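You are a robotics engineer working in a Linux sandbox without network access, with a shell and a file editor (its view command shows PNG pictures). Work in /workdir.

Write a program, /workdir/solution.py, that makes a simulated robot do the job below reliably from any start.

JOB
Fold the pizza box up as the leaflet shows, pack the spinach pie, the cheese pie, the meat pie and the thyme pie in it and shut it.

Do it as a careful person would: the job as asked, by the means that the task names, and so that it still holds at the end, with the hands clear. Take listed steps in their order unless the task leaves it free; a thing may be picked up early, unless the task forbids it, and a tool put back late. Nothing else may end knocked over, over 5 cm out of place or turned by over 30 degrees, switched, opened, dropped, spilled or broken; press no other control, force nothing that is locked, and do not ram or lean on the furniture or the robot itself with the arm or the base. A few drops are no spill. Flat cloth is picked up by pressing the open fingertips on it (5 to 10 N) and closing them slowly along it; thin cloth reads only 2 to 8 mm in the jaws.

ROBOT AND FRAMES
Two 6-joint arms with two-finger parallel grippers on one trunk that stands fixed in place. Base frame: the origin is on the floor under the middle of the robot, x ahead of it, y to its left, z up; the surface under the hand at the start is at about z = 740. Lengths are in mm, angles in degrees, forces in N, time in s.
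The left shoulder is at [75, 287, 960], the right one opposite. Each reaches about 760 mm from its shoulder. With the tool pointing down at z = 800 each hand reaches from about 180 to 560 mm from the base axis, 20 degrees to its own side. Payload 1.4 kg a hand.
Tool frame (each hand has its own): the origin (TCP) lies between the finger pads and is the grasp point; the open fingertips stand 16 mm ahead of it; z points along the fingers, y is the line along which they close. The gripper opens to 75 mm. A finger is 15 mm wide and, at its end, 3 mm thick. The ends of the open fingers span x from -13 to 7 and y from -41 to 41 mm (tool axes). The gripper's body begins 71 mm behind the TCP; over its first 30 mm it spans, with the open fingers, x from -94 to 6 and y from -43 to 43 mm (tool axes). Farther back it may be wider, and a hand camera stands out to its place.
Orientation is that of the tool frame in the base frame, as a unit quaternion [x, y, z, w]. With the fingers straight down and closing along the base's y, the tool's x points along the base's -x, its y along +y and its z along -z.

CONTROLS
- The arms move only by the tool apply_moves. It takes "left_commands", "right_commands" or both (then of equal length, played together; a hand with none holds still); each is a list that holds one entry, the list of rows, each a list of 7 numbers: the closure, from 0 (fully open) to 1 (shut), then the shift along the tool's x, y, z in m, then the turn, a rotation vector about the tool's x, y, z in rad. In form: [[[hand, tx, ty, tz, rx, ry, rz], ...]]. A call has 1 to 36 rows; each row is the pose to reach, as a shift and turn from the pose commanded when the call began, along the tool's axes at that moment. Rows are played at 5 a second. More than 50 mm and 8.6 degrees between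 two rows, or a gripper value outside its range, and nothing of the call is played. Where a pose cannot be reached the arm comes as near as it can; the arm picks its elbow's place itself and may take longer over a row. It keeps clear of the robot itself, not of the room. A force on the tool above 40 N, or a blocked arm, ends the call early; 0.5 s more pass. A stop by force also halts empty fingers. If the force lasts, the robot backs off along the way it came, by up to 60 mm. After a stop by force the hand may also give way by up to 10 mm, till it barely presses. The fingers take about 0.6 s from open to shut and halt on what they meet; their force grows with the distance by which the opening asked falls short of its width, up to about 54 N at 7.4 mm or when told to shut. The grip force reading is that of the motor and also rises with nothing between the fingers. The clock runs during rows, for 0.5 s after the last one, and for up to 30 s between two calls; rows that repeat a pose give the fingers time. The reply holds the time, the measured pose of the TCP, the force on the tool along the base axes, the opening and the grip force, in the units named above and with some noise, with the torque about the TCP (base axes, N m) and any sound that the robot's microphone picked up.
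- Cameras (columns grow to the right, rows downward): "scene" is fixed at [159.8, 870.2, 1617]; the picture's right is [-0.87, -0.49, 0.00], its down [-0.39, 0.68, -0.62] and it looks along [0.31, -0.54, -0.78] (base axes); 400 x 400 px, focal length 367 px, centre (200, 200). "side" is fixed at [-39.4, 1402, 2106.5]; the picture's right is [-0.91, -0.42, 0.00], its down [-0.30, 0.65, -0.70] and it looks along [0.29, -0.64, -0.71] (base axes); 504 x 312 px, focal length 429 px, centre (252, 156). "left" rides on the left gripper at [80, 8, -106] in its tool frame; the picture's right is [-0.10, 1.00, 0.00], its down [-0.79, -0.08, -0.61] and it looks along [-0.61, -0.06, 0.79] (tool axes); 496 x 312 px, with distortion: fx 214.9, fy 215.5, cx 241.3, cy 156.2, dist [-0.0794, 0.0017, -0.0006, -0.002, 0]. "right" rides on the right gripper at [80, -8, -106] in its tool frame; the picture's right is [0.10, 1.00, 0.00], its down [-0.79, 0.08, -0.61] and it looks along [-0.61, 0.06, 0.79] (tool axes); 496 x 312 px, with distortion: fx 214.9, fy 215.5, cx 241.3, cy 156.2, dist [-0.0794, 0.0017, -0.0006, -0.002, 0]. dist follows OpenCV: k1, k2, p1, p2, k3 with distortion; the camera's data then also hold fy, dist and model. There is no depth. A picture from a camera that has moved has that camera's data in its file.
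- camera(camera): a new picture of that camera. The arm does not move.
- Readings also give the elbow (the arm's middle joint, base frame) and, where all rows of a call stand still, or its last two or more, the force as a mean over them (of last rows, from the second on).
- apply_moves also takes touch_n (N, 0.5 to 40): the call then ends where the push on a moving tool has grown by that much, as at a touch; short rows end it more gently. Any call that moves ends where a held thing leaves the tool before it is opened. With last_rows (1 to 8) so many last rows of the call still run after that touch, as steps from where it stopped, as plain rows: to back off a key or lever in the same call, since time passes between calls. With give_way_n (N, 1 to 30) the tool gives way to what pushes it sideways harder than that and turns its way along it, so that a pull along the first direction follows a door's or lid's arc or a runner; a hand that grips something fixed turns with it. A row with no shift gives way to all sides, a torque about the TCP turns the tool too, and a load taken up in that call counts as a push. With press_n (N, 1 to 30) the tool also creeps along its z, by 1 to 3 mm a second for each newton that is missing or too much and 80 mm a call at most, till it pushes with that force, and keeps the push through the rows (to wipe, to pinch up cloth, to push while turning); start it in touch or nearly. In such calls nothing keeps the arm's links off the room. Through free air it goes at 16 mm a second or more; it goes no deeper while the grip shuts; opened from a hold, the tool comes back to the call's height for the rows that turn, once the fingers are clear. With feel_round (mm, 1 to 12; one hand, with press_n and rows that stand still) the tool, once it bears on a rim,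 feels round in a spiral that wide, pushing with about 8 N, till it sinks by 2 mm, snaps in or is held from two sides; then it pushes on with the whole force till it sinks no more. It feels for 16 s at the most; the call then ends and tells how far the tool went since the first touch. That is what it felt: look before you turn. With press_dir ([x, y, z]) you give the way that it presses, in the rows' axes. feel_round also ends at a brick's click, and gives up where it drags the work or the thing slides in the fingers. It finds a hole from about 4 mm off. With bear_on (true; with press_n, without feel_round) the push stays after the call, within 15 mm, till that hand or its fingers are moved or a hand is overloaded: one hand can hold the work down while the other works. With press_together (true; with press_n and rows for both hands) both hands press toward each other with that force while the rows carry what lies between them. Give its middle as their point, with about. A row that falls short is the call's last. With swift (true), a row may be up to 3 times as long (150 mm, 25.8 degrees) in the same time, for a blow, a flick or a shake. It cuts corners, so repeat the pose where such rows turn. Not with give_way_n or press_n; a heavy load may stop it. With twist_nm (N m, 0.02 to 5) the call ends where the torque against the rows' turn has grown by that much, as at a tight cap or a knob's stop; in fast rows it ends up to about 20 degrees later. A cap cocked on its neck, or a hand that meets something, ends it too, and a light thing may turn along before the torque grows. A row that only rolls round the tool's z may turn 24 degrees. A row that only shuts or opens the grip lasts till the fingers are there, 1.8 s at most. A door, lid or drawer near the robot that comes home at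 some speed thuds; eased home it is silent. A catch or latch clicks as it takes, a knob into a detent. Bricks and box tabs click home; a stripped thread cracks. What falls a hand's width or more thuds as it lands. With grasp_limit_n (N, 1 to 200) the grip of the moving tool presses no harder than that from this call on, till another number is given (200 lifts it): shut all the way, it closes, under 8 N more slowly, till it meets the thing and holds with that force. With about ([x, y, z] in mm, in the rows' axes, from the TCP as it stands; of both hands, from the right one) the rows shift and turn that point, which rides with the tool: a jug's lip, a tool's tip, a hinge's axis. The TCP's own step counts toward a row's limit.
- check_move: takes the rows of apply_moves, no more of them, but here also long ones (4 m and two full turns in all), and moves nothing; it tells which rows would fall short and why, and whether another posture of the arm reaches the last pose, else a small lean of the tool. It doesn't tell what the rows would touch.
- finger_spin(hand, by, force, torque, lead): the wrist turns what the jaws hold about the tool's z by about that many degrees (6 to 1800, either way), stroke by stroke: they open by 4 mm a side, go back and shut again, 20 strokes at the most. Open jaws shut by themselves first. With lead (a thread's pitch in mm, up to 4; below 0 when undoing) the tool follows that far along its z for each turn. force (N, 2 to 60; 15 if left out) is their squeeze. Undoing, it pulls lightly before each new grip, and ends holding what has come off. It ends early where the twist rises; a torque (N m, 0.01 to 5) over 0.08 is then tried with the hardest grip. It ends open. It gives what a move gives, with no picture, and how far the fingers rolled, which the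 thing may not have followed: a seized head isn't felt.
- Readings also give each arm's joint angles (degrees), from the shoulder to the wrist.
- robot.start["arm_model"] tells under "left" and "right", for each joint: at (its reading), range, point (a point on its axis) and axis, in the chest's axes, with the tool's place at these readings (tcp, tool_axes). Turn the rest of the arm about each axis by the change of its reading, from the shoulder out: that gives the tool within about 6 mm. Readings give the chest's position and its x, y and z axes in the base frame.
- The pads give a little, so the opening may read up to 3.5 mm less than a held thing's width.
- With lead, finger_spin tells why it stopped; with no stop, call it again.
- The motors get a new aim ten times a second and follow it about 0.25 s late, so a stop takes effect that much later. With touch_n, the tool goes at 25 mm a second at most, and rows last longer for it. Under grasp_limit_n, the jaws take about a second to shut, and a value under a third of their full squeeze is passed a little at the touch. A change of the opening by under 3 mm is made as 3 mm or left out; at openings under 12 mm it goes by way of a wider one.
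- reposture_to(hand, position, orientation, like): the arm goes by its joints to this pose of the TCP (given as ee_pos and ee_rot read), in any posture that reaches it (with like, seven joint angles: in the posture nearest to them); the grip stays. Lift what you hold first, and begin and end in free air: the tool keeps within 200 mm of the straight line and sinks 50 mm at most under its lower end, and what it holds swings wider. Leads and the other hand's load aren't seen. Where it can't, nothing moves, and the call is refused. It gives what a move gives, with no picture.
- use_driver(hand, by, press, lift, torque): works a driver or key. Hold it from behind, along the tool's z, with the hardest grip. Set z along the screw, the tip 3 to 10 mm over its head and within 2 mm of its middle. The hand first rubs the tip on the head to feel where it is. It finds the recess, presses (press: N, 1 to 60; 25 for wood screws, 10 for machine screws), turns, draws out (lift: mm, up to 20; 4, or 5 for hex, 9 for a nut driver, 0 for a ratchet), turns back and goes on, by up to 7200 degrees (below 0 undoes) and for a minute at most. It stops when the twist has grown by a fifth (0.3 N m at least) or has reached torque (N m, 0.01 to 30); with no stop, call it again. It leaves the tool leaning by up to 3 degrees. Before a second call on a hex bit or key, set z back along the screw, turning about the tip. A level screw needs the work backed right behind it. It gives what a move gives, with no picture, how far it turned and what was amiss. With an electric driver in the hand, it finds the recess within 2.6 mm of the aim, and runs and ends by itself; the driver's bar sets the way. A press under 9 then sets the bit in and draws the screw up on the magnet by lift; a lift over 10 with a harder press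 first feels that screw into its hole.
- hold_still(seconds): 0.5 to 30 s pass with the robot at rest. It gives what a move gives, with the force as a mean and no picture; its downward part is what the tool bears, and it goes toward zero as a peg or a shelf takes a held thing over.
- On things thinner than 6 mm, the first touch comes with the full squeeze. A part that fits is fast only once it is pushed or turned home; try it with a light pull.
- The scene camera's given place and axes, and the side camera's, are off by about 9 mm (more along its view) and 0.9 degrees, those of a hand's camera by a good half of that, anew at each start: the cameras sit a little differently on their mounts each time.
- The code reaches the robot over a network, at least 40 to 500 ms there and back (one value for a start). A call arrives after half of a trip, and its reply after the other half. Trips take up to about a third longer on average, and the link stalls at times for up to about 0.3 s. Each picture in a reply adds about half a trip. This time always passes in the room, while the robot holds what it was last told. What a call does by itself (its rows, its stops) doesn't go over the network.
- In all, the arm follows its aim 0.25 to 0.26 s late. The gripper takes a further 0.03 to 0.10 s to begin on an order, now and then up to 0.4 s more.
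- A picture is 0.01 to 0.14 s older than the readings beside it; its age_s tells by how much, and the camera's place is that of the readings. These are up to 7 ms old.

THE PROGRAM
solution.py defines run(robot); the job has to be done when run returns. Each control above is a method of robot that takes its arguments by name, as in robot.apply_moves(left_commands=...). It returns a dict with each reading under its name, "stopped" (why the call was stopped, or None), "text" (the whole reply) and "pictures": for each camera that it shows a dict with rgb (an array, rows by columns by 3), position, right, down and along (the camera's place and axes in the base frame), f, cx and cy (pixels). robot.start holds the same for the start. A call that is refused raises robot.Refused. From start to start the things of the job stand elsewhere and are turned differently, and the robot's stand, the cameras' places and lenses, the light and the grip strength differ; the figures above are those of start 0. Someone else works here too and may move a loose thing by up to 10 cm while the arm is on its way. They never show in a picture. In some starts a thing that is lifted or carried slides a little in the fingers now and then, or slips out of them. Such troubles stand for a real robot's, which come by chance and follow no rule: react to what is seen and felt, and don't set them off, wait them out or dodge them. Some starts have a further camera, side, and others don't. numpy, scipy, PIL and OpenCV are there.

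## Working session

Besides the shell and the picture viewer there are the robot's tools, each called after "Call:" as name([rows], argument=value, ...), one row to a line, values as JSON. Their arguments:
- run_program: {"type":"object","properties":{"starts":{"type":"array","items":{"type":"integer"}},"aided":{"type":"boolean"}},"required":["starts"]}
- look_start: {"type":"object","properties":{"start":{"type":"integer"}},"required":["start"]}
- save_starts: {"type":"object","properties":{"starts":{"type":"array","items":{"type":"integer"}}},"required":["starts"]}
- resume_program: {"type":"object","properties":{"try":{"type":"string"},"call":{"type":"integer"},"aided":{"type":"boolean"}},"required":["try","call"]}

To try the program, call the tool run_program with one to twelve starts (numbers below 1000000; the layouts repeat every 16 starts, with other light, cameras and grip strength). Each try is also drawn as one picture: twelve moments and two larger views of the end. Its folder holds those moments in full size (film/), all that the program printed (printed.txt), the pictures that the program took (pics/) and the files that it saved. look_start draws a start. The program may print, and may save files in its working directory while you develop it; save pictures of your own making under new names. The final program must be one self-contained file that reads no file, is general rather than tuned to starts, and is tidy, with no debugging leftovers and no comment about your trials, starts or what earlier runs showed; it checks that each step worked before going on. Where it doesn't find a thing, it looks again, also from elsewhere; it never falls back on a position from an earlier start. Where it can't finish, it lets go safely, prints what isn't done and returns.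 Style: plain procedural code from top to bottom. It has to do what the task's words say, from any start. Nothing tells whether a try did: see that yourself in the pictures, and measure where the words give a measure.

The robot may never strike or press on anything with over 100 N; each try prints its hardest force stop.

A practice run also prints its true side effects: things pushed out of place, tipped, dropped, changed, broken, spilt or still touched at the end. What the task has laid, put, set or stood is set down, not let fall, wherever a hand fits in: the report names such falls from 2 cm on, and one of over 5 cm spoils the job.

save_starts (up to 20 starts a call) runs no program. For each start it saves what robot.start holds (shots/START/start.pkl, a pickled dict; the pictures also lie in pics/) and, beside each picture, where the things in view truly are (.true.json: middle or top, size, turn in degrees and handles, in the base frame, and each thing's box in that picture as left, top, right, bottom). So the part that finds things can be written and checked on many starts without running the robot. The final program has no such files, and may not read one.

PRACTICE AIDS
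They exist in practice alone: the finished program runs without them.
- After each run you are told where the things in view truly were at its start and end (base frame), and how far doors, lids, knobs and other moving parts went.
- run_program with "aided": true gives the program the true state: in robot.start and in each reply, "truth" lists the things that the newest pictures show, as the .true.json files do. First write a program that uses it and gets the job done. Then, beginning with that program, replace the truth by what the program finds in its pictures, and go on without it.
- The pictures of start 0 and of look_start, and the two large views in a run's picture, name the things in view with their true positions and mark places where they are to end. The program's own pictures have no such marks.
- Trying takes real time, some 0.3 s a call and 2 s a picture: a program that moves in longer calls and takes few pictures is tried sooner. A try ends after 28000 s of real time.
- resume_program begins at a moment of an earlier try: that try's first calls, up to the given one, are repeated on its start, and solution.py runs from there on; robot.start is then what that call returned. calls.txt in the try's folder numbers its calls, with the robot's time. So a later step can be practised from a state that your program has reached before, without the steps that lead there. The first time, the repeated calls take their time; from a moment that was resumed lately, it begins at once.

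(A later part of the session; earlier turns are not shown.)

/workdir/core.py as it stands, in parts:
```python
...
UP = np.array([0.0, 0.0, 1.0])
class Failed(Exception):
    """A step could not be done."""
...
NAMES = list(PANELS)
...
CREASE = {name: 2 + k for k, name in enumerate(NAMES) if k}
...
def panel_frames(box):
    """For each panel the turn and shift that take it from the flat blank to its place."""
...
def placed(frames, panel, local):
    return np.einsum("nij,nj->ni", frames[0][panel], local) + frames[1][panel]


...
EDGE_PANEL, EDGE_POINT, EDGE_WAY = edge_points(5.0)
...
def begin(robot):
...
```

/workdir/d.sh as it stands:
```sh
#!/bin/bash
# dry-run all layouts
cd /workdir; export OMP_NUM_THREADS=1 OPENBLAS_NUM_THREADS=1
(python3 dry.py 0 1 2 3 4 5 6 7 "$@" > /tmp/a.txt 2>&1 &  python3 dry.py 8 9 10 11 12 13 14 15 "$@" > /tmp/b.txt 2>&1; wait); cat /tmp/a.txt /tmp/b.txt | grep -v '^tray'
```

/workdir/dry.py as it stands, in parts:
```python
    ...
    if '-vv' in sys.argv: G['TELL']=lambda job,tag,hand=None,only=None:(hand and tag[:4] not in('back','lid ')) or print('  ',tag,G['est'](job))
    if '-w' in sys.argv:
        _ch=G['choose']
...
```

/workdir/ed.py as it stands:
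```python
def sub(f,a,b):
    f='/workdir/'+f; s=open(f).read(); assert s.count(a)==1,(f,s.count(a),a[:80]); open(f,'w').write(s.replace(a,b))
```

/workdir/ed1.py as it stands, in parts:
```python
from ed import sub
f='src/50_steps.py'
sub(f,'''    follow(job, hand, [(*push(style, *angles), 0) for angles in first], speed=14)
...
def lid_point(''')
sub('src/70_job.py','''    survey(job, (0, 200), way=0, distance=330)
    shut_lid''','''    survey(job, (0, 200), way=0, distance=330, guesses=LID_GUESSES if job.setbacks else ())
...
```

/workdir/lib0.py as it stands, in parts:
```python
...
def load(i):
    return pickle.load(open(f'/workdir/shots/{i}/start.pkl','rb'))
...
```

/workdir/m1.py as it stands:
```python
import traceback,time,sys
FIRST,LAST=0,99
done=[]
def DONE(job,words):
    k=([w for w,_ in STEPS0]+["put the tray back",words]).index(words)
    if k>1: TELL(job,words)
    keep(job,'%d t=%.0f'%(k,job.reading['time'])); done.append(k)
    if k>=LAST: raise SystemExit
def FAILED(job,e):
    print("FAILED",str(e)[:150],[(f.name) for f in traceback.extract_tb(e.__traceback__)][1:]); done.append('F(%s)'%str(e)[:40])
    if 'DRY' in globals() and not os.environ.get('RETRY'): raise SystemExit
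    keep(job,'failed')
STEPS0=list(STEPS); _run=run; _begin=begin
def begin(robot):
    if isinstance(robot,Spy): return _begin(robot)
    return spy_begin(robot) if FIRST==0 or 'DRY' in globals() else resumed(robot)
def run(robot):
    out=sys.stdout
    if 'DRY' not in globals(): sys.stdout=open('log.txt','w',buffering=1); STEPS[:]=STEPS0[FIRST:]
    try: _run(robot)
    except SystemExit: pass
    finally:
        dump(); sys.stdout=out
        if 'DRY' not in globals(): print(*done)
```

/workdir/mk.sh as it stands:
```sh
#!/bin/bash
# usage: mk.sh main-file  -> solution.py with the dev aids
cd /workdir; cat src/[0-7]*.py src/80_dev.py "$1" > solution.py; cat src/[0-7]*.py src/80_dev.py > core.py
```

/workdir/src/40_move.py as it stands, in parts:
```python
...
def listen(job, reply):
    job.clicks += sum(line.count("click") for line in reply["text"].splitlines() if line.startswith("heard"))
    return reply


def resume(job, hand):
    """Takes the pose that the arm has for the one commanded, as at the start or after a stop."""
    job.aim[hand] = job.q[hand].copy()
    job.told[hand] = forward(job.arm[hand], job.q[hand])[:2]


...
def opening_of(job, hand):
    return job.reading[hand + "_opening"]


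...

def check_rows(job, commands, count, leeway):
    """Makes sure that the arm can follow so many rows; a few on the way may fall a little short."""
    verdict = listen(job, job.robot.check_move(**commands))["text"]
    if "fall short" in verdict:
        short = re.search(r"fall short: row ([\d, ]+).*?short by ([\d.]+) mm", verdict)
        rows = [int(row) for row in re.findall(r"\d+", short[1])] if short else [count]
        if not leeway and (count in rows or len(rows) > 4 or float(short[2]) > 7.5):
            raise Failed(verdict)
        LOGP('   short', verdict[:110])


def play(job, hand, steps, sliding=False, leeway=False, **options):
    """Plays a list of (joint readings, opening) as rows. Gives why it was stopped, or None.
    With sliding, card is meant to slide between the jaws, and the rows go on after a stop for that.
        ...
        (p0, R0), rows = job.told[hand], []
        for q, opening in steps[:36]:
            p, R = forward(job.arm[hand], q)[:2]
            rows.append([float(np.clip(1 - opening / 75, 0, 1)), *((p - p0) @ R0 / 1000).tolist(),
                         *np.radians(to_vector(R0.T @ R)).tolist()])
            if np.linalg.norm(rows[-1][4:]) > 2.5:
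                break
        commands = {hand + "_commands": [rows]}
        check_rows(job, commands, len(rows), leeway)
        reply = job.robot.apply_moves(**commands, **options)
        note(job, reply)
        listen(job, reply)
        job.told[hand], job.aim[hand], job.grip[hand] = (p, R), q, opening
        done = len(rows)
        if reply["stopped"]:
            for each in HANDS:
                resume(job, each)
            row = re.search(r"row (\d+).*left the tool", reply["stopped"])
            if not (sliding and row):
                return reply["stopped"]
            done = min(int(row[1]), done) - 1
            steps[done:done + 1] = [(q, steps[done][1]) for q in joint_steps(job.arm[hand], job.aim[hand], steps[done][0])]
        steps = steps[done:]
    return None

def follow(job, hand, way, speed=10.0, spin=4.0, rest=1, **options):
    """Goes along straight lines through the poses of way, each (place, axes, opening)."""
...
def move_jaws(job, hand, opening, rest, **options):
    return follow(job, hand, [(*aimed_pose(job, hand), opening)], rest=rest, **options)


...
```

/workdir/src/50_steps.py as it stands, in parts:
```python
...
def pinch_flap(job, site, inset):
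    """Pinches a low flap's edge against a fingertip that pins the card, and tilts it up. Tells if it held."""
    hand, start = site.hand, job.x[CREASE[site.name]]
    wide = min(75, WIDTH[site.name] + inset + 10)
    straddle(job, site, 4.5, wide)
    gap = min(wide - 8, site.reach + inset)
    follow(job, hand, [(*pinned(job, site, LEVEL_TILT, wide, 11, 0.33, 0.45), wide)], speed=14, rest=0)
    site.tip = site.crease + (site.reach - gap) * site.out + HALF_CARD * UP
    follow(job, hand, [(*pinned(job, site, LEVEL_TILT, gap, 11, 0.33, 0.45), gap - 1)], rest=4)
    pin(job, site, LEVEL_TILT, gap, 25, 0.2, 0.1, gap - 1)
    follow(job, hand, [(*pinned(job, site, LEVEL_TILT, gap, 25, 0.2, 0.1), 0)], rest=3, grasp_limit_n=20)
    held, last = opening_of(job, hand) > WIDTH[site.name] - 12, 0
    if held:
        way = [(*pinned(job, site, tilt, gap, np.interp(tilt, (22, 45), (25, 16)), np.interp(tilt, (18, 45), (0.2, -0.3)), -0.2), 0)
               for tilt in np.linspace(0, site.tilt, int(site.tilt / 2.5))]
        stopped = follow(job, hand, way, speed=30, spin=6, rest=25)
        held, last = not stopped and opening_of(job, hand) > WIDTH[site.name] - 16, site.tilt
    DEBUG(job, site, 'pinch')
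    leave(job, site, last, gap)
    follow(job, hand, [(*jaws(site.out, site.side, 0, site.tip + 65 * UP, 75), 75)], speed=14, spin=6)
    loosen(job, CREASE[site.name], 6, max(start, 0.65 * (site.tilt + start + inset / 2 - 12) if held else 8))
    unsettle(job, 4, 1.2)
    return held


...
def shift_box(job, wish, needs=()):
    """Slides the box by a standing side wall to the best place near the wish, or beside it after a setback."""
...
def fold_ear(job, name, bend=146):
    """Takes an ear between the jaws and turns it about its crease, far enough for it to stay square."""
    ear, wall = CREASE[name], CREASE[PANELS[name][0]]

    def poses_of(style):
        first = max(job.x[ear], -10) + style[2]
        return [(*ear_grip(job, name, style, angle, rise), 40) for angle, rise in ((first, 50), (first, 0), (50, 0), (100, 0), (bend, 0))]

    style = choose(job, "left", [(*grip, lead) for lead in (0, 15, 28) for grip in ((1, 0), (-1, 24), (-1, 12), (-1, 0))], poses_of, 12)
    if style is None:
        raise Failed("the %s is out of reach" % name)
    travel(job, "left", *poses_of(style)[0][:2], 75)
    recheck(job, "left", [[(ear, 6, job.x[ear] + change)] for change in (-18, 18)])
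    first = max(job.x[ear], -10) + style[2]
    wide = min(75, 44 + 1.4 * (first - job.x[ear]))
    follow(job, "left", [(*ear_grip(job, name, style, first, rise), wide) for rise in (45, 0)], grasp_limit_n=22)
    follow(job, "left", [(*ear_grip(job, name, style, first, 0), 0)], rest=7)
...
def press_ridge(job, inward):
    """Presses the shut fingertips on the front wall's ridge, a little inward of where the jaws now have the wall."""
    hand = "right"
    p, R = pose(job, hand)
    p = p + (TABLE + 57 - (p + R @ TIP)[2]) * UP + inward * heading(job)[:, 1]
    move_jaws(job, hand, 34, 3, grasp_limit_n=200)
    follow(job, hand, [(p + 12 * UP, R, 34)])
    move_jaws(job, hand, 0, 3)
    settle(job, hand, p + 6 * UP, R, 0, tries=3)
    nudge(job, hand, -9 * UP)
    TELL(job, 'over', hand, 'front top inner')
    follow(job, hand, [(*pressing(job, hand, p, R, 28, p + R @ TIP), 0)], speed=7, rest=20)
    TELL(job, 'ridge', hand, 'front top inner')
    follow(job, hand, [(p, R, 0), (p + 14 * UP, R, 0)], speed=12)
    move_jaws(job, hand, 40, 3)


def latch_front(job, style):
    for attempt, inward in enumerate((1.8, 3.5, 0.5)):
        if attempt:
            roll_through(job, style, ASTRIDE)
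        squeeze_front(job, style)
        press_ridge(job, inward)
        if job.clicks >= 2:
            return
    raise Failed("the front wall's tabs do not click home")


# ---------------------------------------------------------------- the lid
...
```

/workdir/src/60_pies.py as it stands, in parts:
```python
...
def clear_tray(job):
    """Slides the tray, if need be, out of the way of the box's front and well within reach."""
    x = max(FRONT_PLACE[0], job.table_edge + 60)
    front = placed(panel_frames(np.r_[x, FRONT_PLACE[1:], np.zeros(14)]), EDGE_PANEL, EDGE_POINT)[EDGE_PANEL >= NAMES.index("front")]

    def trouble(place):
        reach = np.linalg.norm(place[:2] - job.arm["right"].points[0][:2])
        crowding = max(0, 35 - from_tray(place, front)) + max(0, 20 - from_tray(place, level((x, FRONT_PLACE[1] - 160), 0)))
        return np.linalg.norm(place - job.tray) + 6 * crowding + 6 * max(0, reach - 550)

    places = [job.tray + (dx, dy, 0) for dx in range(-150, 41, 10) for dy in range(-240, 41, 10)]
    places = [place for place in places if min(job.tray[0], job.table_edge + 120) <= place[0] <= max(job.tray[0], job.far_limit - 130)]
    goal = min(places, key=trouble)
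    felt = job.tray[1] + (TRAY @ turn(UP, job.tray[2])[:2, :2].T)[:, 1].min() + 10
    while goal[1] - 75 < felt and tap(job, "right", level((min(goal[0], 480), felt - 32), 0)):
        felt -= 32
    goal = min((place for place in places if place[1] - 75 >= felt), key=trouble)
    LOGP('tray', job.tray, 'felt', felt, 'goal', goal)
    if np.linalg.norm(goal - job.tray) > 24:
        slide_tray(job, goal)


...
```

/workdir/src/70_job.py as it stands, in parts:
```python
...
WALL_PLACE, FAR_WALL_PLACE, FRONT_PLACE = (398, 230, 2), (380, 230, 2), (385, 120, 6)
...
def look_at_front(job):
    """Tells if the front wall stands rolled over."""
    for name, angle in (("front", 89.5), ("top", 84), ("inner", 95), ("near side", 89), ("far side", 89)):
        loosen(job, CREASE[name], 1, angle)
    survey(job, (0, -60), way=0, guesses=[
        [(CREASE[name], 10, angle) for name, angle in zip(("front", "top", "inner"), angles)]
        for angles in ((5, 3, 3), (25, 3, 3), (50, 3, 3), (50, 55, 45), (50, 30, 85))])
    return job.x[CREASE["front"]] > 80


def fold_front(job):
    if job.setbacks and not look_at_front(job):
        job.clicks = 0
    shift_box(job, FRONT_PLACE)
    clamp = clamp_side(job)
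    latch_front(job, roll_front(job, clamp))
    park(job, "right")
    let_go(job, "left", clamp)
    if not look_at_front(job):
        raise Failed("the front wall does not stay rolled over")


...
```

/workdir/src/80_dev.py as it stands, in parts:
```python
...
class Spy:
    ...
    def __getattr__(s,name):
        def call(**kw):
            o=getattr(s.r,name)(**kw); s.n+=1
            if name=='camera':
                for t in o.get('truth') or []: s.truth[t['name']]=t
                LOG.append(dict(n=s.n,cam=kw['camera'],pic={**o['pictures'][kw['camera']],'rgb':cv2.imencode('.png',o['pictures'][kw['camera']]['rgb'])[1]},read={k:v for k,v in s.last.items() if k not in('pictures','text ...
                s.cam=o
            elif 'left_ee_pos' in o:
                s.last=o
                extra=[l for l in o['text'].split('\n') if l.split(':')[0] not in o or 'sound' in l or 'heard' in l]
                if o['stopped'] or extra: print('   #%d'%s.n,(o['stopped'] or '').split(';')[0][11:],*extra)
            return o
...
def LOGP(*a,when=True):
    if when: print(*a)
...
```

View /workdir/v/ov.png

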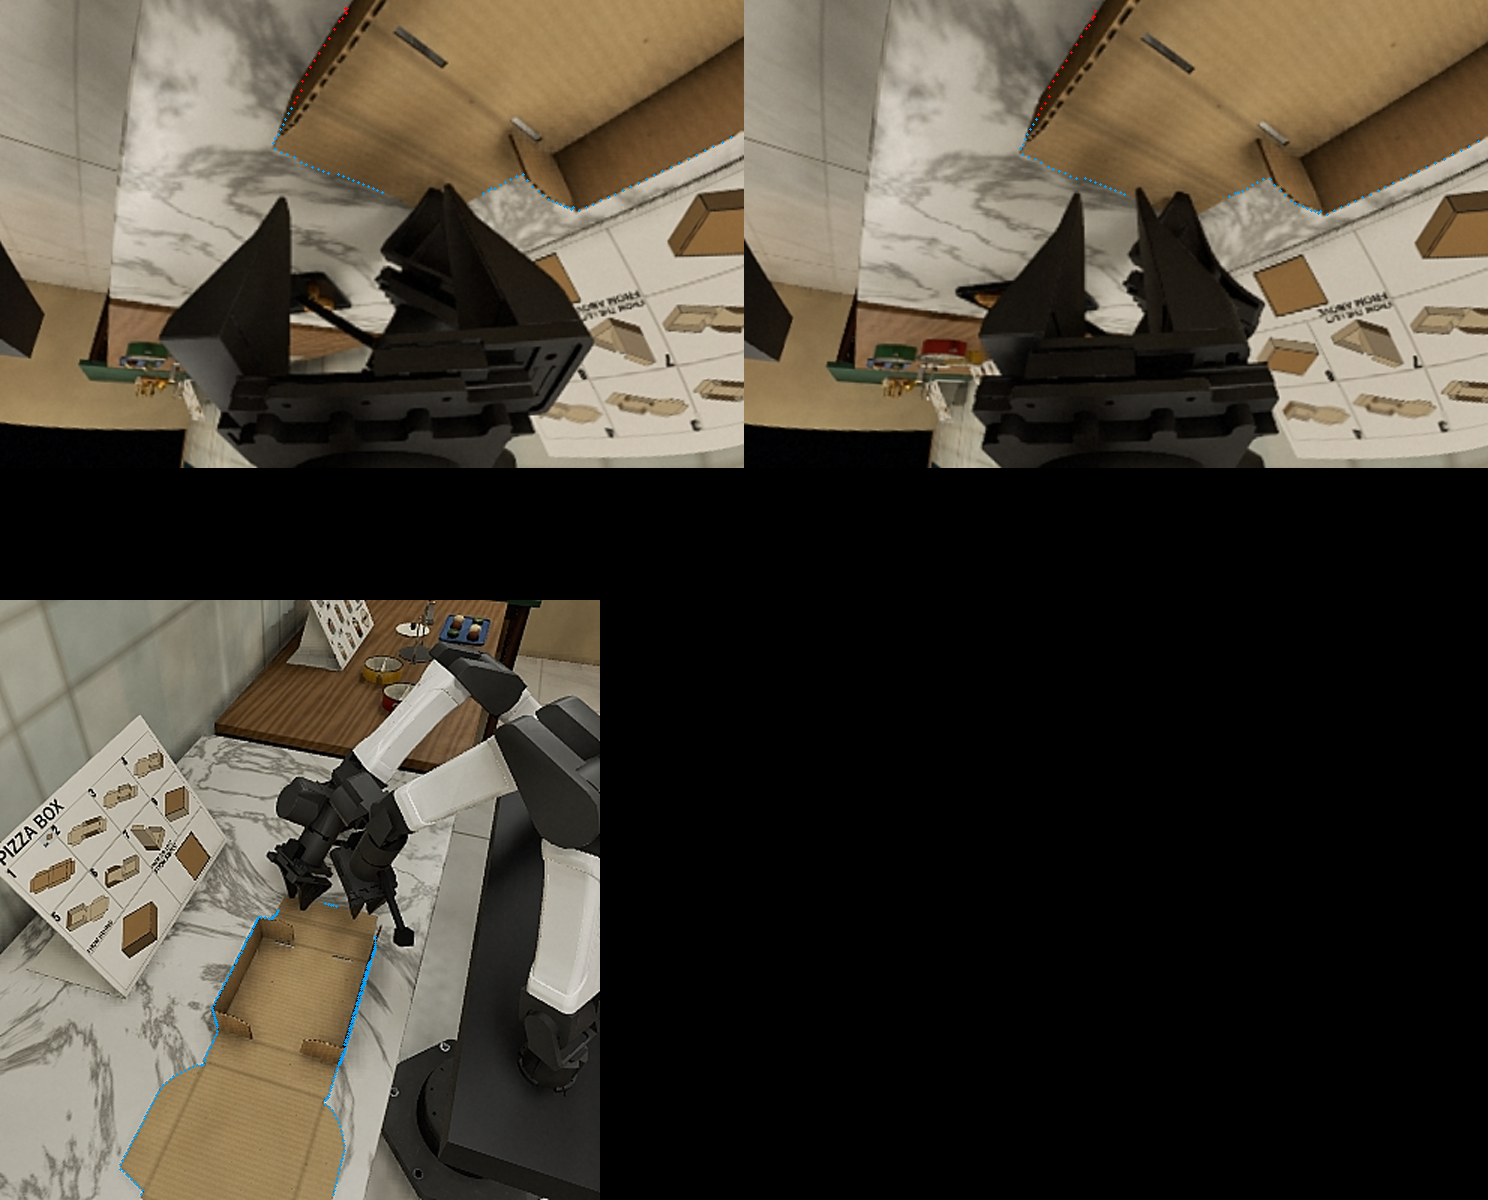

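```bash
cd /workdir; python3 - <<'E'
from ed import sub
sub('src/40_move.py','''    job.clicks += sum(line.count("click") for line in reply["text"].splitlines() if line.startswith("heard"))
''','''    job.clicks += reply["text"].count("click")
''')
sub('src/80_dev.py','''            if name=='camera':
''','''            if name in('camera','check_move') and 'click' in o['text']: print('   #%d'%s.n,name,'HEARD',repr(o['text'][-120:]))
            if name=='camera':
''')
sub('src/40_move.py','''def check_rows(job, commands, count, leeway):
    """Makes sure that the arm can follow so many rows; a few on the way may fall a little short."""
    verdict = listen(job, job.robot.check_move(**commands))["text"]
    if "fall short" in verdict:
        short = re.search(r"fall short: row ([\\d, ]+).*?short by ([\\d.]+) mm", verdict)
        rows = [int(row) for row in re.findall(r"\\d+", short[1])] if short else [count]
        if not leeway and (count in rows or len(rows) > 4 or float(short[2]) > 7.5):
            raise Failed(verdict)
        LOGP('   short', verdict[:110])
''','''def check_rows(job, commands, count, leeway):
    """Makes sure that the arm can follow so many rows, though a few on the way may fall a little short.
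    Tells if it reaches the last."""
    verdict = listen(job, job.robot.check_move(**commands))["text"]
    if "fall short" not in verdict:
        return True
    short = re.search(r"fall short: row ([\\d, ]+).*?short by ([\\d.]+) mm", verdict)
    rows = [int(row) for row in re.findall(r"\\d+", short[1])] if short else [count]
    if not leeway and (count in rows or len(rows) > 4 or float(short[2]) > 7.5):
        raise Failed(verdict)
    LOGP('   short', verdict[:110])
    return count not in rows
''')
sub('src/40_move.py','''        check_rows(job, commands, len(rows), leeway)
''','''        arrives = check_rows(job, commands, len(rows), leeway)
''')
sub('src/40_move.py','''        done = len(rows)
''','''        done = len(rows)
        if not arrives:
            resume(job, hand)
''')
sub('src/50_steps.py','''site.tip + 65 * UP, 75), 75)], speed=14, spin=6)''','''site.tip + 65 * UP - 6 * site.out, 75), 75)], speed=14, spin=6, leeway=True)''')
sub('src/50_steps.py','(-1, 12), (-1, 0))], poses_of, 12)','(-1, 12), (-1, 0))], poses_of, 8)')
sub('src/50_steps.py','''    follow(job, hand, [(p + 12 * UP, R, 34)])
    move_jaws(job, hand, 0, 3)
''','''    follow(job, hand, [(p + 24 * UP, R, 34)])
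    move_jaws(job, hand, 0, 3)
    if opening_of(job, hand) > 4:
        raise Failed("the front wall springs open")
    follow(job, hand, [(p + 6 * UP, R, 0)])
''')
sub('src/50_steps.py','''def latch_front(job, style):
''','''def latch_front(job, style):
    """Presses the inner wall's tabs into their slots, again and again while they are not heard to click."""
''')
sub('src/50_steps.py','''            return
    raise Failed("the front wall's tabs do not click home")
''','''            break
''')
sub('src/70_job.py','''(50, 55, 45), (50, 30, 85))])
    return job.x[CREASE["front"]] > 80
''','''(50, 55, 45), (50, 30, 85), (88, 70, 85))])
    front, top, inner = (job.x[CREASE[name]] for name in ("front", "top", "inner"))
    return front > 80 and (job.clicks >= 2 or front + top + inner > 260)
''')
sub('src/70_job.py','''    shift_box(job, FRONT_PLACE)
    clamp =''','''    shift_box(job, FRONT_PLACE, [(-100, 45)])
    clamp =''')
sub('src/60_pies.py','''    x = max(FRONT_PLACE[0], job.table_edge + 60)
    front = placed(panel_frames(np.r_[x, FRONT_PLACE[1:], np.zeros(14)]), EDGE_PANEL, EDGE_POINT)[EDGE_PANEL >= NAMES.index("front")]
''','''    x = max(FRONT_PLACE[0], job.table_edge + 115)
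    front = placed(panel_frames(np.r_[x, FRONT_PLACE[1:], np.zeros(14)]), EDGE_PANEL, EDGE_POINT)[EDGE_PANEL >= NAMES.index("front")]
''')
E
./mk.sh m1.py; ./d.sh; python3 dry.py 3 1 -vv | grep -E "^shift|tray|roll" | cut -c1-140
```

```text
0 FAILED the front wall springs open ['fold_front', 'latch_front', 'press_ridge'] x1
1 FAILED the front wall springs open ['fold_front', 'latch_front', 'press_ridge'] x1
2 FAILED the front wall springs open ['fold_front', 'latch_front', 'press_ridge'] x1
3 FAILED the front wall springs open ['fold_front', 'latch_front', 'press_ridge'] x1
4 FAILED the front wall springs open ['fold_front', 'latch_front', 'press_ridge'] x1
5 FAILED the front wall springs open ['fold_front', 'latch_front', 'press_ridge'] x1
6 FAILED the front wall springs open ['fold_front', 'latch_front', 'press_ridge'] x1
7 FAILED the front wall springs open ['fold_front', 'latch_front', 'press_ridge'] x1
8 FAILED the front wall springs open ['fold_front', 'latch_front', 'press_ridge'] x1
9 FAILED the front wall springs open ['fold_front', 'latch_front', 'press_ridge'] x1
10 FAILED the front wall springs open ['fold_front', 'latch_front', 'press_ridge'] x1
11 FAILED the front wall springs open ['fold_front', 'latch_front', 'press_ridge'] x1
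12 FAILED the front wall springs open ['fold_front', 'latch_front', 'press_ridge'] x1
13 FAILED the front wall springs open ['fold_front', 'latch_front', 'press_ridge'] x1
14 FAILED the front wall springs open ['fold_front', 'latch_front', 'press_ridge'] x1
15 FAILED the front wall springs open ['fold_front', 'latch_front', 'press_ridge'] x1
tray [ 683.2 -286.5   23.9] felt -394.5585406400458 goal [ 603.2 -286.5   23.9]
shift ('near side', 40, 1) [404. 230.  -4.] [404. 230.  -4.]
shift ('near side', 40, 1) [414. 230.   2.] [414. 230.   2.]
shift ('near side', 40, 1) [457. 120.   6.] [457. 120.   6.]
roll (0, -1, 15) 0.0 0.0 10.135689447470597
Could not roll the front wall over: the front wall springs open.
tray [463.2 -90.   92. ] felt -295.8626591555188 goal [ 473.2 -220.    92. ]
shift ('near side', 40, 1) [380. 230.   2.] [380. 230.   2.]
shift ('near side', 40, 1) [398. 230.   2.] [398. 230.   2.]
shift ('near side', 40, 1) [409. 120.   6.] [409. 120.   6.]
roll (22, -1, 0) 0.0 0.0 12.226986151869255
Could not roll the front wall over: the front wall springs open.
```

```bash
cd /workdir; grep -h "^roll" runs/0{63,71,72,76}_start*/log.txt | cut -d')' -f1 | sort | uniq -c; sed -n 8,29p dry.py | cut -c1-250
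```

```text
     53 roll (0, -1, 0
      4 roll (0, -1, 15
      3 roll (22, -1, 0
      1 roll None 36.36241574726889 89.61054502945183 None
        p0,R0=G['forward'](job.arm[hand],job.aim[hand])[:2]
        for q,g in steps:
            p,R=G['forward'](job.arm[hand],q)[:2]
            assert np.linalg.norm(p-p0)<50 and np.linalg.norm(G['to_vector'](R@R0.T))<8.6,'row too long'
            p0,R0=p,R
        rows[0]+=len(steps)+3
        job.q[hand]=q.copy(); job.aim[hand]=q.copy(); job.grip[hand]=g; S=[f.name for f in traceback.extract_stack()]; job.clicks+='latch_front' in S; job.reading[hand+'_opening']=max(g,48 if 'pinch_flap' in S or 'carry_pie' in S else 9 if 'latch_fro
    G['play']=play; G['DRY']=True
    _fv=G['fit_views']; G['fit_views']=lambda j,v,**k:_fv(j,v,**k) if v and v[0]!='view' else (j.x,j.P,np.ones((15,2))*20)
    G['card_covered']=lambda *a:0; G['look']=lambda job,*a:['view']*len(a); G['learn_mount']=lambda *a:False
    for n in('cheat','DEBUG','TELL','AFTER','tell','keep','dump','felt_height'): G[n]=lambda *a,**k:None
    G['truth_of']=G['all_truth']=lambda *a:20
    TR=lib0.truth(st); PI={n[:-4]:t for n,t in TR.items() if n.endswith(' pie')}; C0=np.mean([t['centre'][:2] for t in PI.values()],0)
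    d=np.subtract(PI['thyme']['centre'],PI['spinach']['centre'])+np.subtract(PI['cheese']['centre'],PI['meat']['centre']); TY=np.degrees(np.arctan2(d[1],d[0]))-90
    G['find_tray']=lambda job,*a:((np.r_[C0,TY%180] if job.tray is None else job.tray.copy()),0.9)
    def find_pie(job,view,n,near,*a):
        if n in getattr(job,'dry_in',{}): return np.r_[job.dry_in[n][:2],0],0.9
        return np.r_[PI[n]['centre'][:2]+job.tray[:2]-C0,PI[n]['yaw']+(-30 if n=='spinach' else 0)],0.9
    G['find_pie']=find_pie
    bp=lib0.boxpose(st); G['find_box']=lambda job,v:(np.array([bp['x'],bp['y'],bp['yaw']]),0.9)
    _cp=G['carry_pie']
    def carry(job,n,*a): r=_cp(job,n,*a); job.dry_in={**getattr(job,'dry_in',{}),n:r}; return r
```

```bash
cd /workdir; sed -i "s/else 9 if 'latch_fro/else 0 if 'press_ridge' in S else 9 if 'latch_fro/" dry.py; ./d.sh; echo; RETRY=1 SEED=3 ./d.sh
```

```text
0 ok 1003s/7c; 1 ok 1126s/8c; 2 ok 1119s/8c; 3 ok 1111s/8c; 4 ok 988s/6c; 5 ok 998s/9c; 6 ok 1051s/5c; 7 ok 1023s/5c; 8 ok 1042s/6c; 9 ok 986s/6c; 10 ok 1066s/7c; 11 ok 1083s/7c; 12 ok 1003s/6c; 13 ok 1101s/8c; 14 ok 1066s/7c; 15 ok 1099s/6c; 

0 ok 1004s/7c; 1 ok 1176s/10c; 2 ok 1139s/9c; 3 ok 1210s/12c; 4 FAILED a pose is out of the right arm's reach ['fold_front', 'latch_front', 'press_ridge', 'follow'] x1
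5 FAILED the far front ear is out of reach ['fold_ears', 'fold_ear'] x2
6 ok 1045s/8c; 7 ok 1042s/7c; 8 ok 1053s/8c; 9 ok 1003s/8c; 10 ok 1058s/7c; 11 ok 1096s/8c; 12 ok 984s/7c; 13 ok 1061s/9c; 14 ok 1079s/9c; 15 ok 1114s/8c; 
```

```bash
cd /workdir; python3 - <<'E'
from ed import sub
sub('src/50_steps.py','(p + 24 * UP, R, 34)','(p + 14 * UP, R, 34)')
sub('src/50_steps.py','''        raise Failed("the front wall springs open")
    follow(job, hand, [(p + 6 * UP, R, 0)])
''','''        raise Failed("the front wall springs open")
''')
E
./mk.sh m1.py; for s in 3 4 5 6 7 8; do RETRY=1 SEED=$s ./d.sh | sed -E 's/[0-9]+ ok [0-9]+s\/[0-9]+c; //g' | grep -v '^$' | sed "s/^/s$s /"; done
```

```text
s3 4 FAILED a pose is out of the right arm's reach ['fold_front', 'latch_front', 'press_ridge', 'follow'] x1
s3 5 FAILED the far front ear is out of reach ['fold_ears', 'fold_ear'] x2
s4 6 FAILED the near wing is out of reach ['raise_lid_flaps', 'raise_flap'] x1
s6 5 FAILED the far front ear is out of reach ['fold_ears', 'fold_ear'] x2
s7 6 FAILED a pose is out of the right arm's reach ['fold_front', 'latch_front', 'press_ridge', 'follow'] x2
```

```bash
cd /workdir; cat > t_why.py <<'E'
import sys,os,re
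src=open('dry.py').read().replace("    if '-w' in sys.argv:","""    _f=G['follow']
    def fol(job,hand,way,**k):
        try: return _f(job,hand,way,**k)
        except G['Failed'] as e:
            for p,R,o in [(*G['aimed_pose'](job,hand),0)]+list(way): print('FAILED at',G['to_box'](job,p+R@G['TIP']),R[:,2]*100,*G['inverse'](job.arm[hand],job.x[G['PART'][hand]],p,R,job.aim[hand]),job.x[:3],file=sys.stderr)
            raise
    G['follow']=fol
    if '-w' in sys.argv:""")
exec(src)
E
RETRY=1 SEED=3 python3 t_why.py 4; RETRY=1 SEED=7 python3 t_why.py 6; python3 -c "
from core import *
import lib0
class Rb: pass
r=Rb(); r.start=lib0.load(4); job=begin(r); print(job.arm['right'].range.T)"; SEED=3 NS=12 python3 dry.py 5 -w -v 2>&1 | grep -A12 "style None" | head -14 | cut -c1-220
```

```text
4 FAILED a pose is out of the right arm's reach ['fold_front', 'latch_front', 'press_ridge', 'fol', 'follow'] x1
6 FAILED a pose is out of the right arm's reach ['fold_front', 'latch_front', 'press_ridge', 'fol', 'follow'] x2
[[-148.  -88.    2.  -88.    2. -118.]
 [ 173.  118.  175.   88.  178.  118.]]
 style None at [291.3 155.9   6.2]
   (0, 1, 62) ['j3:36 el97 c0:91', 'j3:45 el98 c5:48', 'j2:24 el151 c1:-28']
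   (0, -1, 62) ['j5:9 el109 c0:91', 'j5:10 el110 c5:48', 'unreachable 114 q [ 39.  64. 169. -87. 128. 112.]']
   (-30, 1, 62) ['j3:38 el101 c0:89', 'j3:47 el102 c5:48', 'j3:12 el157 c1:-33']
   (-30, -1, 62) ['j5:14 el111 c0:90', 'j5:14 el112 c5:48', 'unreachable 215 q [ 30.  74. 174. -87. 121. 106.]']
   (30, 1, 62) ['j3:34 el91 c0:92', 'j3:42 el92 c5:48', 'j2:30 el145 c1:-22']
   (30, -1, 62) ['j5:5 el106 c0:93', 'j5:6 el106 c5:48', 'unreachable 19 q [ 45.  57. 162. -87. 133. 117.]']
   (-60, 1, 62) ['j3:40 el105 c0:88', 'j3:49 el106 c5:48', 'unreachable 12 q [ 46.  56. 162. -87. 133. -61.]']
   (-60, -1, 62) ['j5:19 el113 c0:88', 'j5:19 el114 c5:49', 'unreachable 365 q [ 20.  98. 174. -87. 112. 100.]']
   (60, 1, 62) ['j3:31 el85 c0:94', 'j3:39 el86 c5:49', 'j4:34 el138 c1:-16']
   (60, -1, 62) ['unreachable 2 q [ 21.  30. 102.  50.  88. 117.]']
   (-84, 1, 62) ['j3:40 el108 c0:86', 'j5:49 el109 c5:48', 'unreachable 69 q [ 41.  61. 166. -87. 130. -65.]']
   (-84, -1, 62) ['j5:23 el114 c0:87', 'j5:23 el115 c5:49', 'unreachable 442 q [145. 117. 170. -67. 145. 117.]']
 style None at [371.6 233.7   1.9]FAILED at [ -60.9 -130.2  -68.9] [-18.3 -16.1 -97. ] [45.  73.6 55.4 68.1 90.2 34. ] 0.0 [385.5 124.7   8.4]
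FAILED at [ -60.9 -128.4   71. ] [-18.3 -16.1 -97. ] [45.1 59.2 50.2 87.  90.1 34.2] 4.920835264446992 [385.5 124.7   8.4]
FAILED at [ -53.3 -130.7  -67.6] [-15.9 -14.8 -97.6] [36.6 71.1 62.5 69.5 92.2 39.1] 0.0 [373.3 119.    5.3]
FAILED at [ -53.3 -128.9   71. ] [-15.9 -14.8 -97.6] [36.8 56.6 57.6 87.  92.2 39.4] 6.697926257513573 [373.3 119.    5.3]
FAILED at [ -53.6 -130.3  -67.8] [-15.9 -14.9 -97.6] [36.6 71.3 62.2 69.7 92.2 38.7] 0.0 [372.6 119.2   5.8]
FAILED at [ -53.6 -128.5   71. ] [-15.9 -14.9 -97.6] [36.9 56.7 57.3 87.  92.1 38.9] 7.577064825205425 [372.6 119.2   5.8]
```

```bash
cd /workdir; SEED=3 NS=12 python3 dry.py 5 -w -v 2>&1 | grep -A12 "style None" | tail -13 | cut -c1-200; SEED=3 python3 dry.py 5 -vv | grep -E "est|ear" | cut -c1-150
```

```text
 style None at [370.8 237.8   0.4]
   (1, 0, 0) ['unreachable 6 q [ 20.  41.  81.  60.  88. 117.]']
   (-1, 24, 0) ['j3:42 el84 c9:62', 'j3:51 el89 c5:35', 'unreachable 1 q [  22.   47.   82.   64.   67. -117.]']
   (-1, 12, 0) ['j3:31 el73 c9:59', 'j3:40 el77 c5:58', 'j5:7 el91 c9:4', 'unreachable 168 q [  23.   36.  101.   57.   85. -117.]']
   (-1, 0, 0) ['j3:17 el58 c9:59', 'j3:26 el63 c9:60', 'j5:12 el97 c9:-18', 'unreachable 163 q [  25.   28.  116.   38.   88. -117.]']
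   (1, 0, 15) ['j5:14 el81 c9:55', 'j5:14 el85 c5:53', 'j3:37 el85 c9:-18', 'j3:37 el85 c9:35', 'j3:37 el85 c5:48']
   (-1, 24, 15) ['j3:36 el83 c9:40', 'j3:45 el87 c5:36', 'unreachable 1 q [  22.   47.   82.   64.   67. -117.]']
   (-1, 12, 15) ['j3:30 el76 c9:34', 'j3:39 el81 c9:32', 'j5:7 el91 c9:4', 'unreachable 168 q [  23.   36.  101.   57.   85. -117.]']
   (-1, 0, 15) ['j3:22 el68 c9:33', 'j3:31 el73 c9:34', 'j5:12 el97 c9:-18', 'unreachable 163 q [  25.   28.  116.   38.   88. -117.]']
   (1, 0, 28) ['j5:27 el81 c9:25', 'j5:27 el85 c9:23', 'j3:37 el85 c9:-18', 'j3:37 el85 c9:35', 'j3:37 el85 c5:48']
   (-1, 24, 28) ['j3:29 el81 c9:25', 'j5:33 el86 c9:20', 'unreachable 1 q [  22.   47.   82.   64.   67. -117.]']
   (-1, 12, 28) ['j3:28 el80 c9:9', 'j3:37 el84 c9:9', 'j5:7 el91 c9:4', 'unreachable 168 q [  23.   36.  101.   57.   85. -117.]']
   (-1, 0, 28) ['j3:26 el76 c9:1', 'j3:35 el81 c9:3', 'j5:12 el97 c9:-18', 'unreachable 163 q [  25.   28.  116.   38.   88. -117.]']
5 FAILED the far front ear is out of reach ['fold_ears', 'fold_ear'] x1
near back ear (-1, 12, 0) -8 2.5
far back ear (1, 0, 0) -8 2.5
Could not fold the ears in: the far front ear is out of reach.
FAILED the far front ear is out of reach ['fold_ears', 'fold_ear']
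```

Call:
run_program(starts=[106,107,108,109,111,112,113,114,115,129,131,147])

```text
start 106: the program ran to its end; ended at 1407 s after 1179 calls; force stops 0; side effects: none; picture: runs/077_start106/film.png
truly, at the start (base frame, mm): pizza box middle [417.0, 198.0, 741.0], turned 7.0 degrees; spinach pie middle [574.0, -129.0, 754.0], turned -25.0 degrees; pizza box inside top [416.0, 199.0, 743.0], turned 7.0 degrees; cheese pie middle [683.0, -93.0, 753.0], turned 147.0 degrees; meat pie middle [640.0, -171.0, 753.0], turned -34.0 degrees; thyme pie middle [615.0, -55.0, 753.0], turned -21.0 degrees; pizza box left side middle [294.0, 183.0, 741.0], turned to 0.0 degrees (shut 90.0, open 0.0); pizza box left front ear middle [310.0, 56.0, 741.0], turned to -0.0 degrees (shut 90.0, open 0.0); pizza box front wall middle [432.0, 70.0, 741.0], turned to -0.0 degrees (shut 90.0, open 0.0); pizza box wall top middle [436.0, 41.0, 741.0], turned to -0.0 degrees (shut 90.0, open 0.0); pizza box inner wall middle [439.0, 12.0, 741.0], turned to 0.0 degrees (shut 90.0, open 0.0); pizza box left back ear middle [279.0, 309.0, 741.0], turned to 0.0 degrees (shut 90.0, open 0.0); pizza box back wall middle [401.0, 325.0, 741.0], turned to -0.0 degrees (shut 90.0, open 0.0); pizza box right side middle [539.0, 213.0, 741.0], turned to 0.0 degrees (shut 90.0, open 0.0); pizza box right front ear middle [554.0, 86.0, 741.0], turned to -0.0 degrees (shut 90.0, open 0.0); small baking tin middle [627.0, -113.0, 746.0], turned -29.0 degrees
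truly, at the end (base frame, mm): pizza box middle [377.0, 117.0, 741.0], turned 6.0 degrees; spinach pie middle [405.0, 157.0, 753.0], turned 51.0 degrees; pizza box inside top [377.0, 119.0, 743.0], turned 6.0 degrees; cheese pie middle [334.0, 149.0, 752.0], turned -176.0 degrees; meat pie middle [411.0, 84.0, 752.0], turned 45.0 degrees; thyme pie middle [341.0, 76.0, 752.0], turned 30.0 degrees; pizza box back wall middle [366.0, 219.0, 768.0], turned to 87.7 degrees (shut 90.0, open 0.0); pizza box left back ear middle [300.0, 208.0, 768.0], turned to 89.5 degrees (shut 90.0, open 0.0); pizza box right back ear middle [434.0, 222.0, 768.0], turned to 89.5 degrees (shut 90.0, open 0.0); pizza box lid middle [376.0, 124.0, 792.0], turned to 93.7 degrees (shut 90.0, open 0.0); pizza box left lid wing middle [285.0, 111.0, 771.0], turned to 89.7 degrees (shut 90.0, open 0.0); pizza box right lid wing middle [469.0, 131.0, 771.0], turned to 88.1 degrees (shut 90.0, open 0.0); pizza box left side middle [281.0, 107.0, 768.0], turned to 89.7 degrees (shut 90.0, open 0.0); pizza box right side middle [473.0, 127.0, 768.0], turned to 89.7 degrees (shut 90.0, open 0.0); red tin middle [460.0, -680.0, 760.0], turned -96.0 degrees; pizza box wall top middle [388.0, 19.0, 794.0], turned to 94.2 degrees (shut 90.0, open 0.0)
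truly, parts that move: pizza box left side turns from 90 (shut) to 0 (open) degrees: 0 at the start, 0 to 138.6 on the way, 89.7 at the end; pizza box left front ear turns from 90 (shut) to 0 (open) degrees: -0 at the start, -6 to 145.7 on the way, 89.6 at the end; pizza box front wall turns from 90 (shut) to 0 (open) degrees: -0 at the start, -0.1 to 90.6 on the way, 89.5 at the end; pizza box wall top turns from 90 (shut) to 0 (open) degrees: -0 at the start, -0.3 to 97 on the way, 94.2 at the end; pizza box inner wall turns from 90 (shut) to 0 (open) degrees: 0 at the start, 0 to 100.9 on the way, 85 at the end; pizza box left back ear turns from 90 (shut) to 0 (open) degrees: 0 at the start, -6.2 to 144.9 on the way, 89.5 at the end; pizza box back wall turns from 90 (shut) to 0 (open) degrees: -0 at the start, -1.4 to 87.7 on the way, 87.7 at the end; pizza box right side turns from 90 (shut) to 0 (open) degrees: 0 at the start, 0 to 143.8 on the way, 89.7 at the end
0 1 2 3 4 5 6 7 8 9 10

start 107: the program ran to its end; ended at 1481 s after 1362 calls; force stops 0; side effects: none; picture: runs/077_start107/film.png
truly, at the start (base frame, mm): pizza box middle [491.0, 208.0, 741.0], turned 3.0 degrees; spinach pie middle [532.0, -212.0, 754.0], turned 84.0 degrees; pizza box inside top [491.0, 210.0, 743.0], turned 3.0 degrees; cheese pie middle [462.0, -120.0, 753.0], turned -104.0 degrees; meat pie middle [551.0, -135.0, 753.0], turned 75.0 degrees; thyme pie middle [449.0, -197.0, 753.0], turned 88.0 degrees; pizza box left side middle [368.0, 201.0, 741.0], turned to 0.0 degrees (shut 90.0, open 0.0); pizza box left front ear middle [376.0, 73.0, 741.0], turned to -0.0 degrees (shut 90.0, open 0.0); pizza box left back ear middle [361.0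, 328.0, 741.0], turned to 0.0 degrees (shut 90.0, open 0.0); pizza box front wall middle [499.0, 80.0, 741.0], turned to -0.0 degrees (shut 90.0, open 0.0); pizza box wall top middle [501.0, 50.0, 741.0], turned to -0.0 degrees (shut 90.0, open 0.0); pizza box back wall middle [484.0, 336.0, 741.0], turned to -0.0 degrees (shut 90.0, open 0.0); pizza box inner wall middle [502.0, 21.0, 741.0], turned to 0.0 degrees (shut 90.0, open 0.0); pizza box right side middle [614.0, 215.0, 741.0], turned to 0.0 degrees (shut 90.0, open 0.0); pizza box right front ear middle [622.0, 88.0, 741.0], turned to -0.0 degrees (shut 90.0, open 0.0); pizza box left lid wing middle [363.0, 456.0, 741.0], turned to 0.0 degrees (shut 90.0, open 0.0)
truly, at the end (base frame, mm): pizza box middle [396.0, 117.0, 741.0], turned 7.0 degrees; spinach pie middle [420.0, 154.0, 753.0], turned 52.0 degrees; pizza box inside top [396.0, 118.0, 743.0], turned 7.0 degrees; cheese pie middle [354.0, 150.0, 752.0], turned -80.0 degrees; meat pie middle [431.0, 82.0, 752.0], turned 52.0 degrees; thyme pie middle [361.0, 76.0, 752.0], turned 111.0 degrees; pizza box back wall middle [383.0, 219.0, 768.0], turned to 87.7 degrees (shut 90.0, open 0.0); pizza box right back ear middle [450.0, 223.0, 768.0], turned to 89.5 degrees (shut 90.0, open 0.0); pizza box left back ear middle [317.0, 206.0, 768.0], turned to 89.5 degrees (shut 90.0, open 0.0); pizza box lid middle [395.0, 124.0, 791.0], turned to 94.2 degrees (shut 90.0, open 0.0); small baking tin middle [502.0, -166.0, 746.0], turned 81.0 degrees; pizza box right lid wing middle [487.0, 133.0, 770.0], turned to 88.1 degrees (shut 90.0, open 0.0); pizza box left lid wing middle [304.0, 109.0, 770.0], turned to 89.3 degrees (shut 90.0, open 0.0);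 pizza box right side middle [492.0, 129.0, 768.0], turned to 89.7 degrees (shut 90.0, open 0.0); pizza box left side middle [300.0, 105.0, 768.0], turned to 89.6 degrees (shut 90.0, open 0.0); red tin middle [460.0, -730.0, 760.0], turned -96.0 degrees
truly, parts that move: pizza box left side turns from 90 (shut) to 0 (open) degrees: 0 at the start, 0 to 118.3 on the way, 89.6 at the end; pizza box left front ear turns from 90 (shut) to 0 (open) degrees: -0 at the start, -1.1 to 145.3 on the way, 89.6 at the end; pizza box left back ear turns from 90 (shut) to 0 (open) degrees: 0 at the start, 0 to 144.6 on the way, 89.5 at the end; pizza box front wall turns from 90 (shut) to 0 (open) degrees: -0 at the start, -1 to 90.5 on the way, 89.5 at the end; pizza box wall top turns from 90 (shut) to 0 (open) degrees: -0 at the start, -0.3 to 97.1 on the way, 94 at the end; pizza box back wall turns from 90 (shut) to 0 (open) degrees: -0 at the start, -0.9 to 87.7 on the way, 87.7 at the end; pizza box inner wall turns from 90 (shut) to 0 (open) degrees: 0 at the start, 0 to 110.1 on the way, 85.2 at the end; pizza box right side turns from 90 (shut) to 0 (open) degrees: 0 at the start, 0 to 150.9 on the way, 89.7 at the end
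0 1 2 3 4 5 6 7 8 9 10

start 108: the program ran to its end; ended at 1303 s after 1143 calls; force stops 0; side effects: none; picture: runs/077_start108/film.png
truly, at the start (base frame, mm): pizza box middle [424.0, 150.0, 741.0], turned 8.0 degrees; spinach pie middle [377.0, -192.0, 754.0], turned -163.0 degrees; pizza box inside top [423.0, 152.0, 743.0], turned 8.0 degrees; cheese pie middle [320.0, -292.0, 753.0], turned 9.0 degrees; meat pie middle [300.0, -205.0, 753.0], turned -172.0 degrees; thyme pie middle [396.0, -275.0, 753.0], turned -159.0 degrees; pizza box left front ear middle [320.0, 7.0, 741.0], turned to -0.0 degrees (shut 90.0, open 0.0); pizza box left side middle [302.0, 133.0, 741.0], turned to 0.0 degrees (shut 90.0, open 0.0); small baking tin middle [348.0, -240.0, 746.0], turned -167.0 degrees; pizza box front wall middle [442.0, 23.0, 741.0], turned to -0.0 degrees (shut 90.0, open 0.0); pizza box wall top middle [446.0, -6.0, 741.0], turned to -0.0 degrees (shut 90.0, open 0.0); pizza box inner wall middle [450.0, -35.0, 741.0], turned to 0.0 degrees (shut 90.0, open 0.0); pizza box left back ear middle [284.0, 259.0, 741.0], turned to 0.0 degrees (shut 90.0, open 0.0); pizza box back wall middle [406.0, 277.0, 741.0], turned to -0.0 degrees (shut 90.0, open 0.0); pizza box right front ear middle [563.0, 41.0, 741.0], turned to -0.0 degrees (shut 90.0, open 0.0); pizza box right side middle [546.0, 167.0, 741.0], turned to 0.0 degrees (shut 90.0, open 0.0)
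truly, at the end (base frame, mm): pizza box middle [378.0, 122.0, 741.0], turned 8.0 degrees; spinach pie middle [402.0, 160.0, 753.0], turned -128.0 degrees; pizza box inside top [378.0, 123.0, 743.0], turned 8.0 degrees; cheese pie middle [335.0, 151.0, 752.0], turned 61.0 degrees; meat pie middle [413.0, 91.0, 752.0], turned -127.0 degrees; thyme pie middle [342.0, 79.0, 752.0], turned -106.0 degrees; small baking tin middle [348.0, -240.0, 746.0], turned -167.0 degrees; pizza box back wall middle [364.0, 223.0, 768.0], turned to 87.7 degrees (shut 90.0, open 0.0); pizza box right back ear middle [432.0, 228.0, 768.0], turned to 89.5 degrees (shut 90.0, open 0.0); pizza box left back ear middle [298.0, 210.0, 768.0], turned to 89.5 degrees (shut 90.0, open 0.0); pizza box lid middle [377.0, 129.0, 792.0], turned to 94.0 degrees (shut 90.0, open 0.0); pizza box right lid wing middle [469.0, 138.0, 770.0], turned to 88.1 degrees (shut 90.0, open 0.0); pizza box left lid wing middle [286.0, 113.0, 770.0], turned to 90.0 degrees (shut 90.0, open 0.0); pizza box right side middle [474.0, 135.0, 768.0], turned to 89.7 degrees (shut 90.0, open 0.0); pizza box left side middle [282.0, 109.0, 768.0], turned to 89.7 degrees (shut 90.0, open 0.0); box leaflet middle [702.0, 257.0, 873.0], turned -82.0 degrees
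truly, parts that move: pizza box left front ear turns from 90 (shut) to 0 (open) degrees: -0 at the start, -6.8 to 145.8 on the way, 89.6 at the end; pizza box left side turns from 90 (shut) to 0 (open) degrees: 0 at the start, 0 to 139.3 on the way, 89.7 at the end; pizza box front wall turns from 90 (shut) to 0 (open) degrees: -0 at the start, -0.6 to 90.5 on the way, 89.5 at the end; pizza box wall top turns from 90 (shut) to 0 (open) degrees: -0 at the start, -0.3 to 97.3 on the way, 94 at the end; pizza box inner wall turns from 90 (shut) to 0 (open) degrees: 0 at the start, 0 to 110.2 on the way, 85.2 at the end; pizza box left back ear turns from 90 (shut) to 0 (open) degrees: 0 at the start, -7 to 144.6 on the way, 89.5 at the end; pizza box back wall turns from 90 (shut) to 0 (open) degrees: -0 at the start, -1.2 to 87.7 on the way, 87.7 at the end; pizza box right front ear turns from 90 (shut) to 0 (open) degrees: -0 at the start, -34.7 to 145.1 on the way, 89.6 at the end
0 1 2 F(the near front ear does not stay in) 3 4 5 6 7 8 9 10

start 109: the program ran to its end; ended at 1355 s after 1142 calls; force stops 0; side effects: pie meat broken; picture: runs/077_start109/film.png
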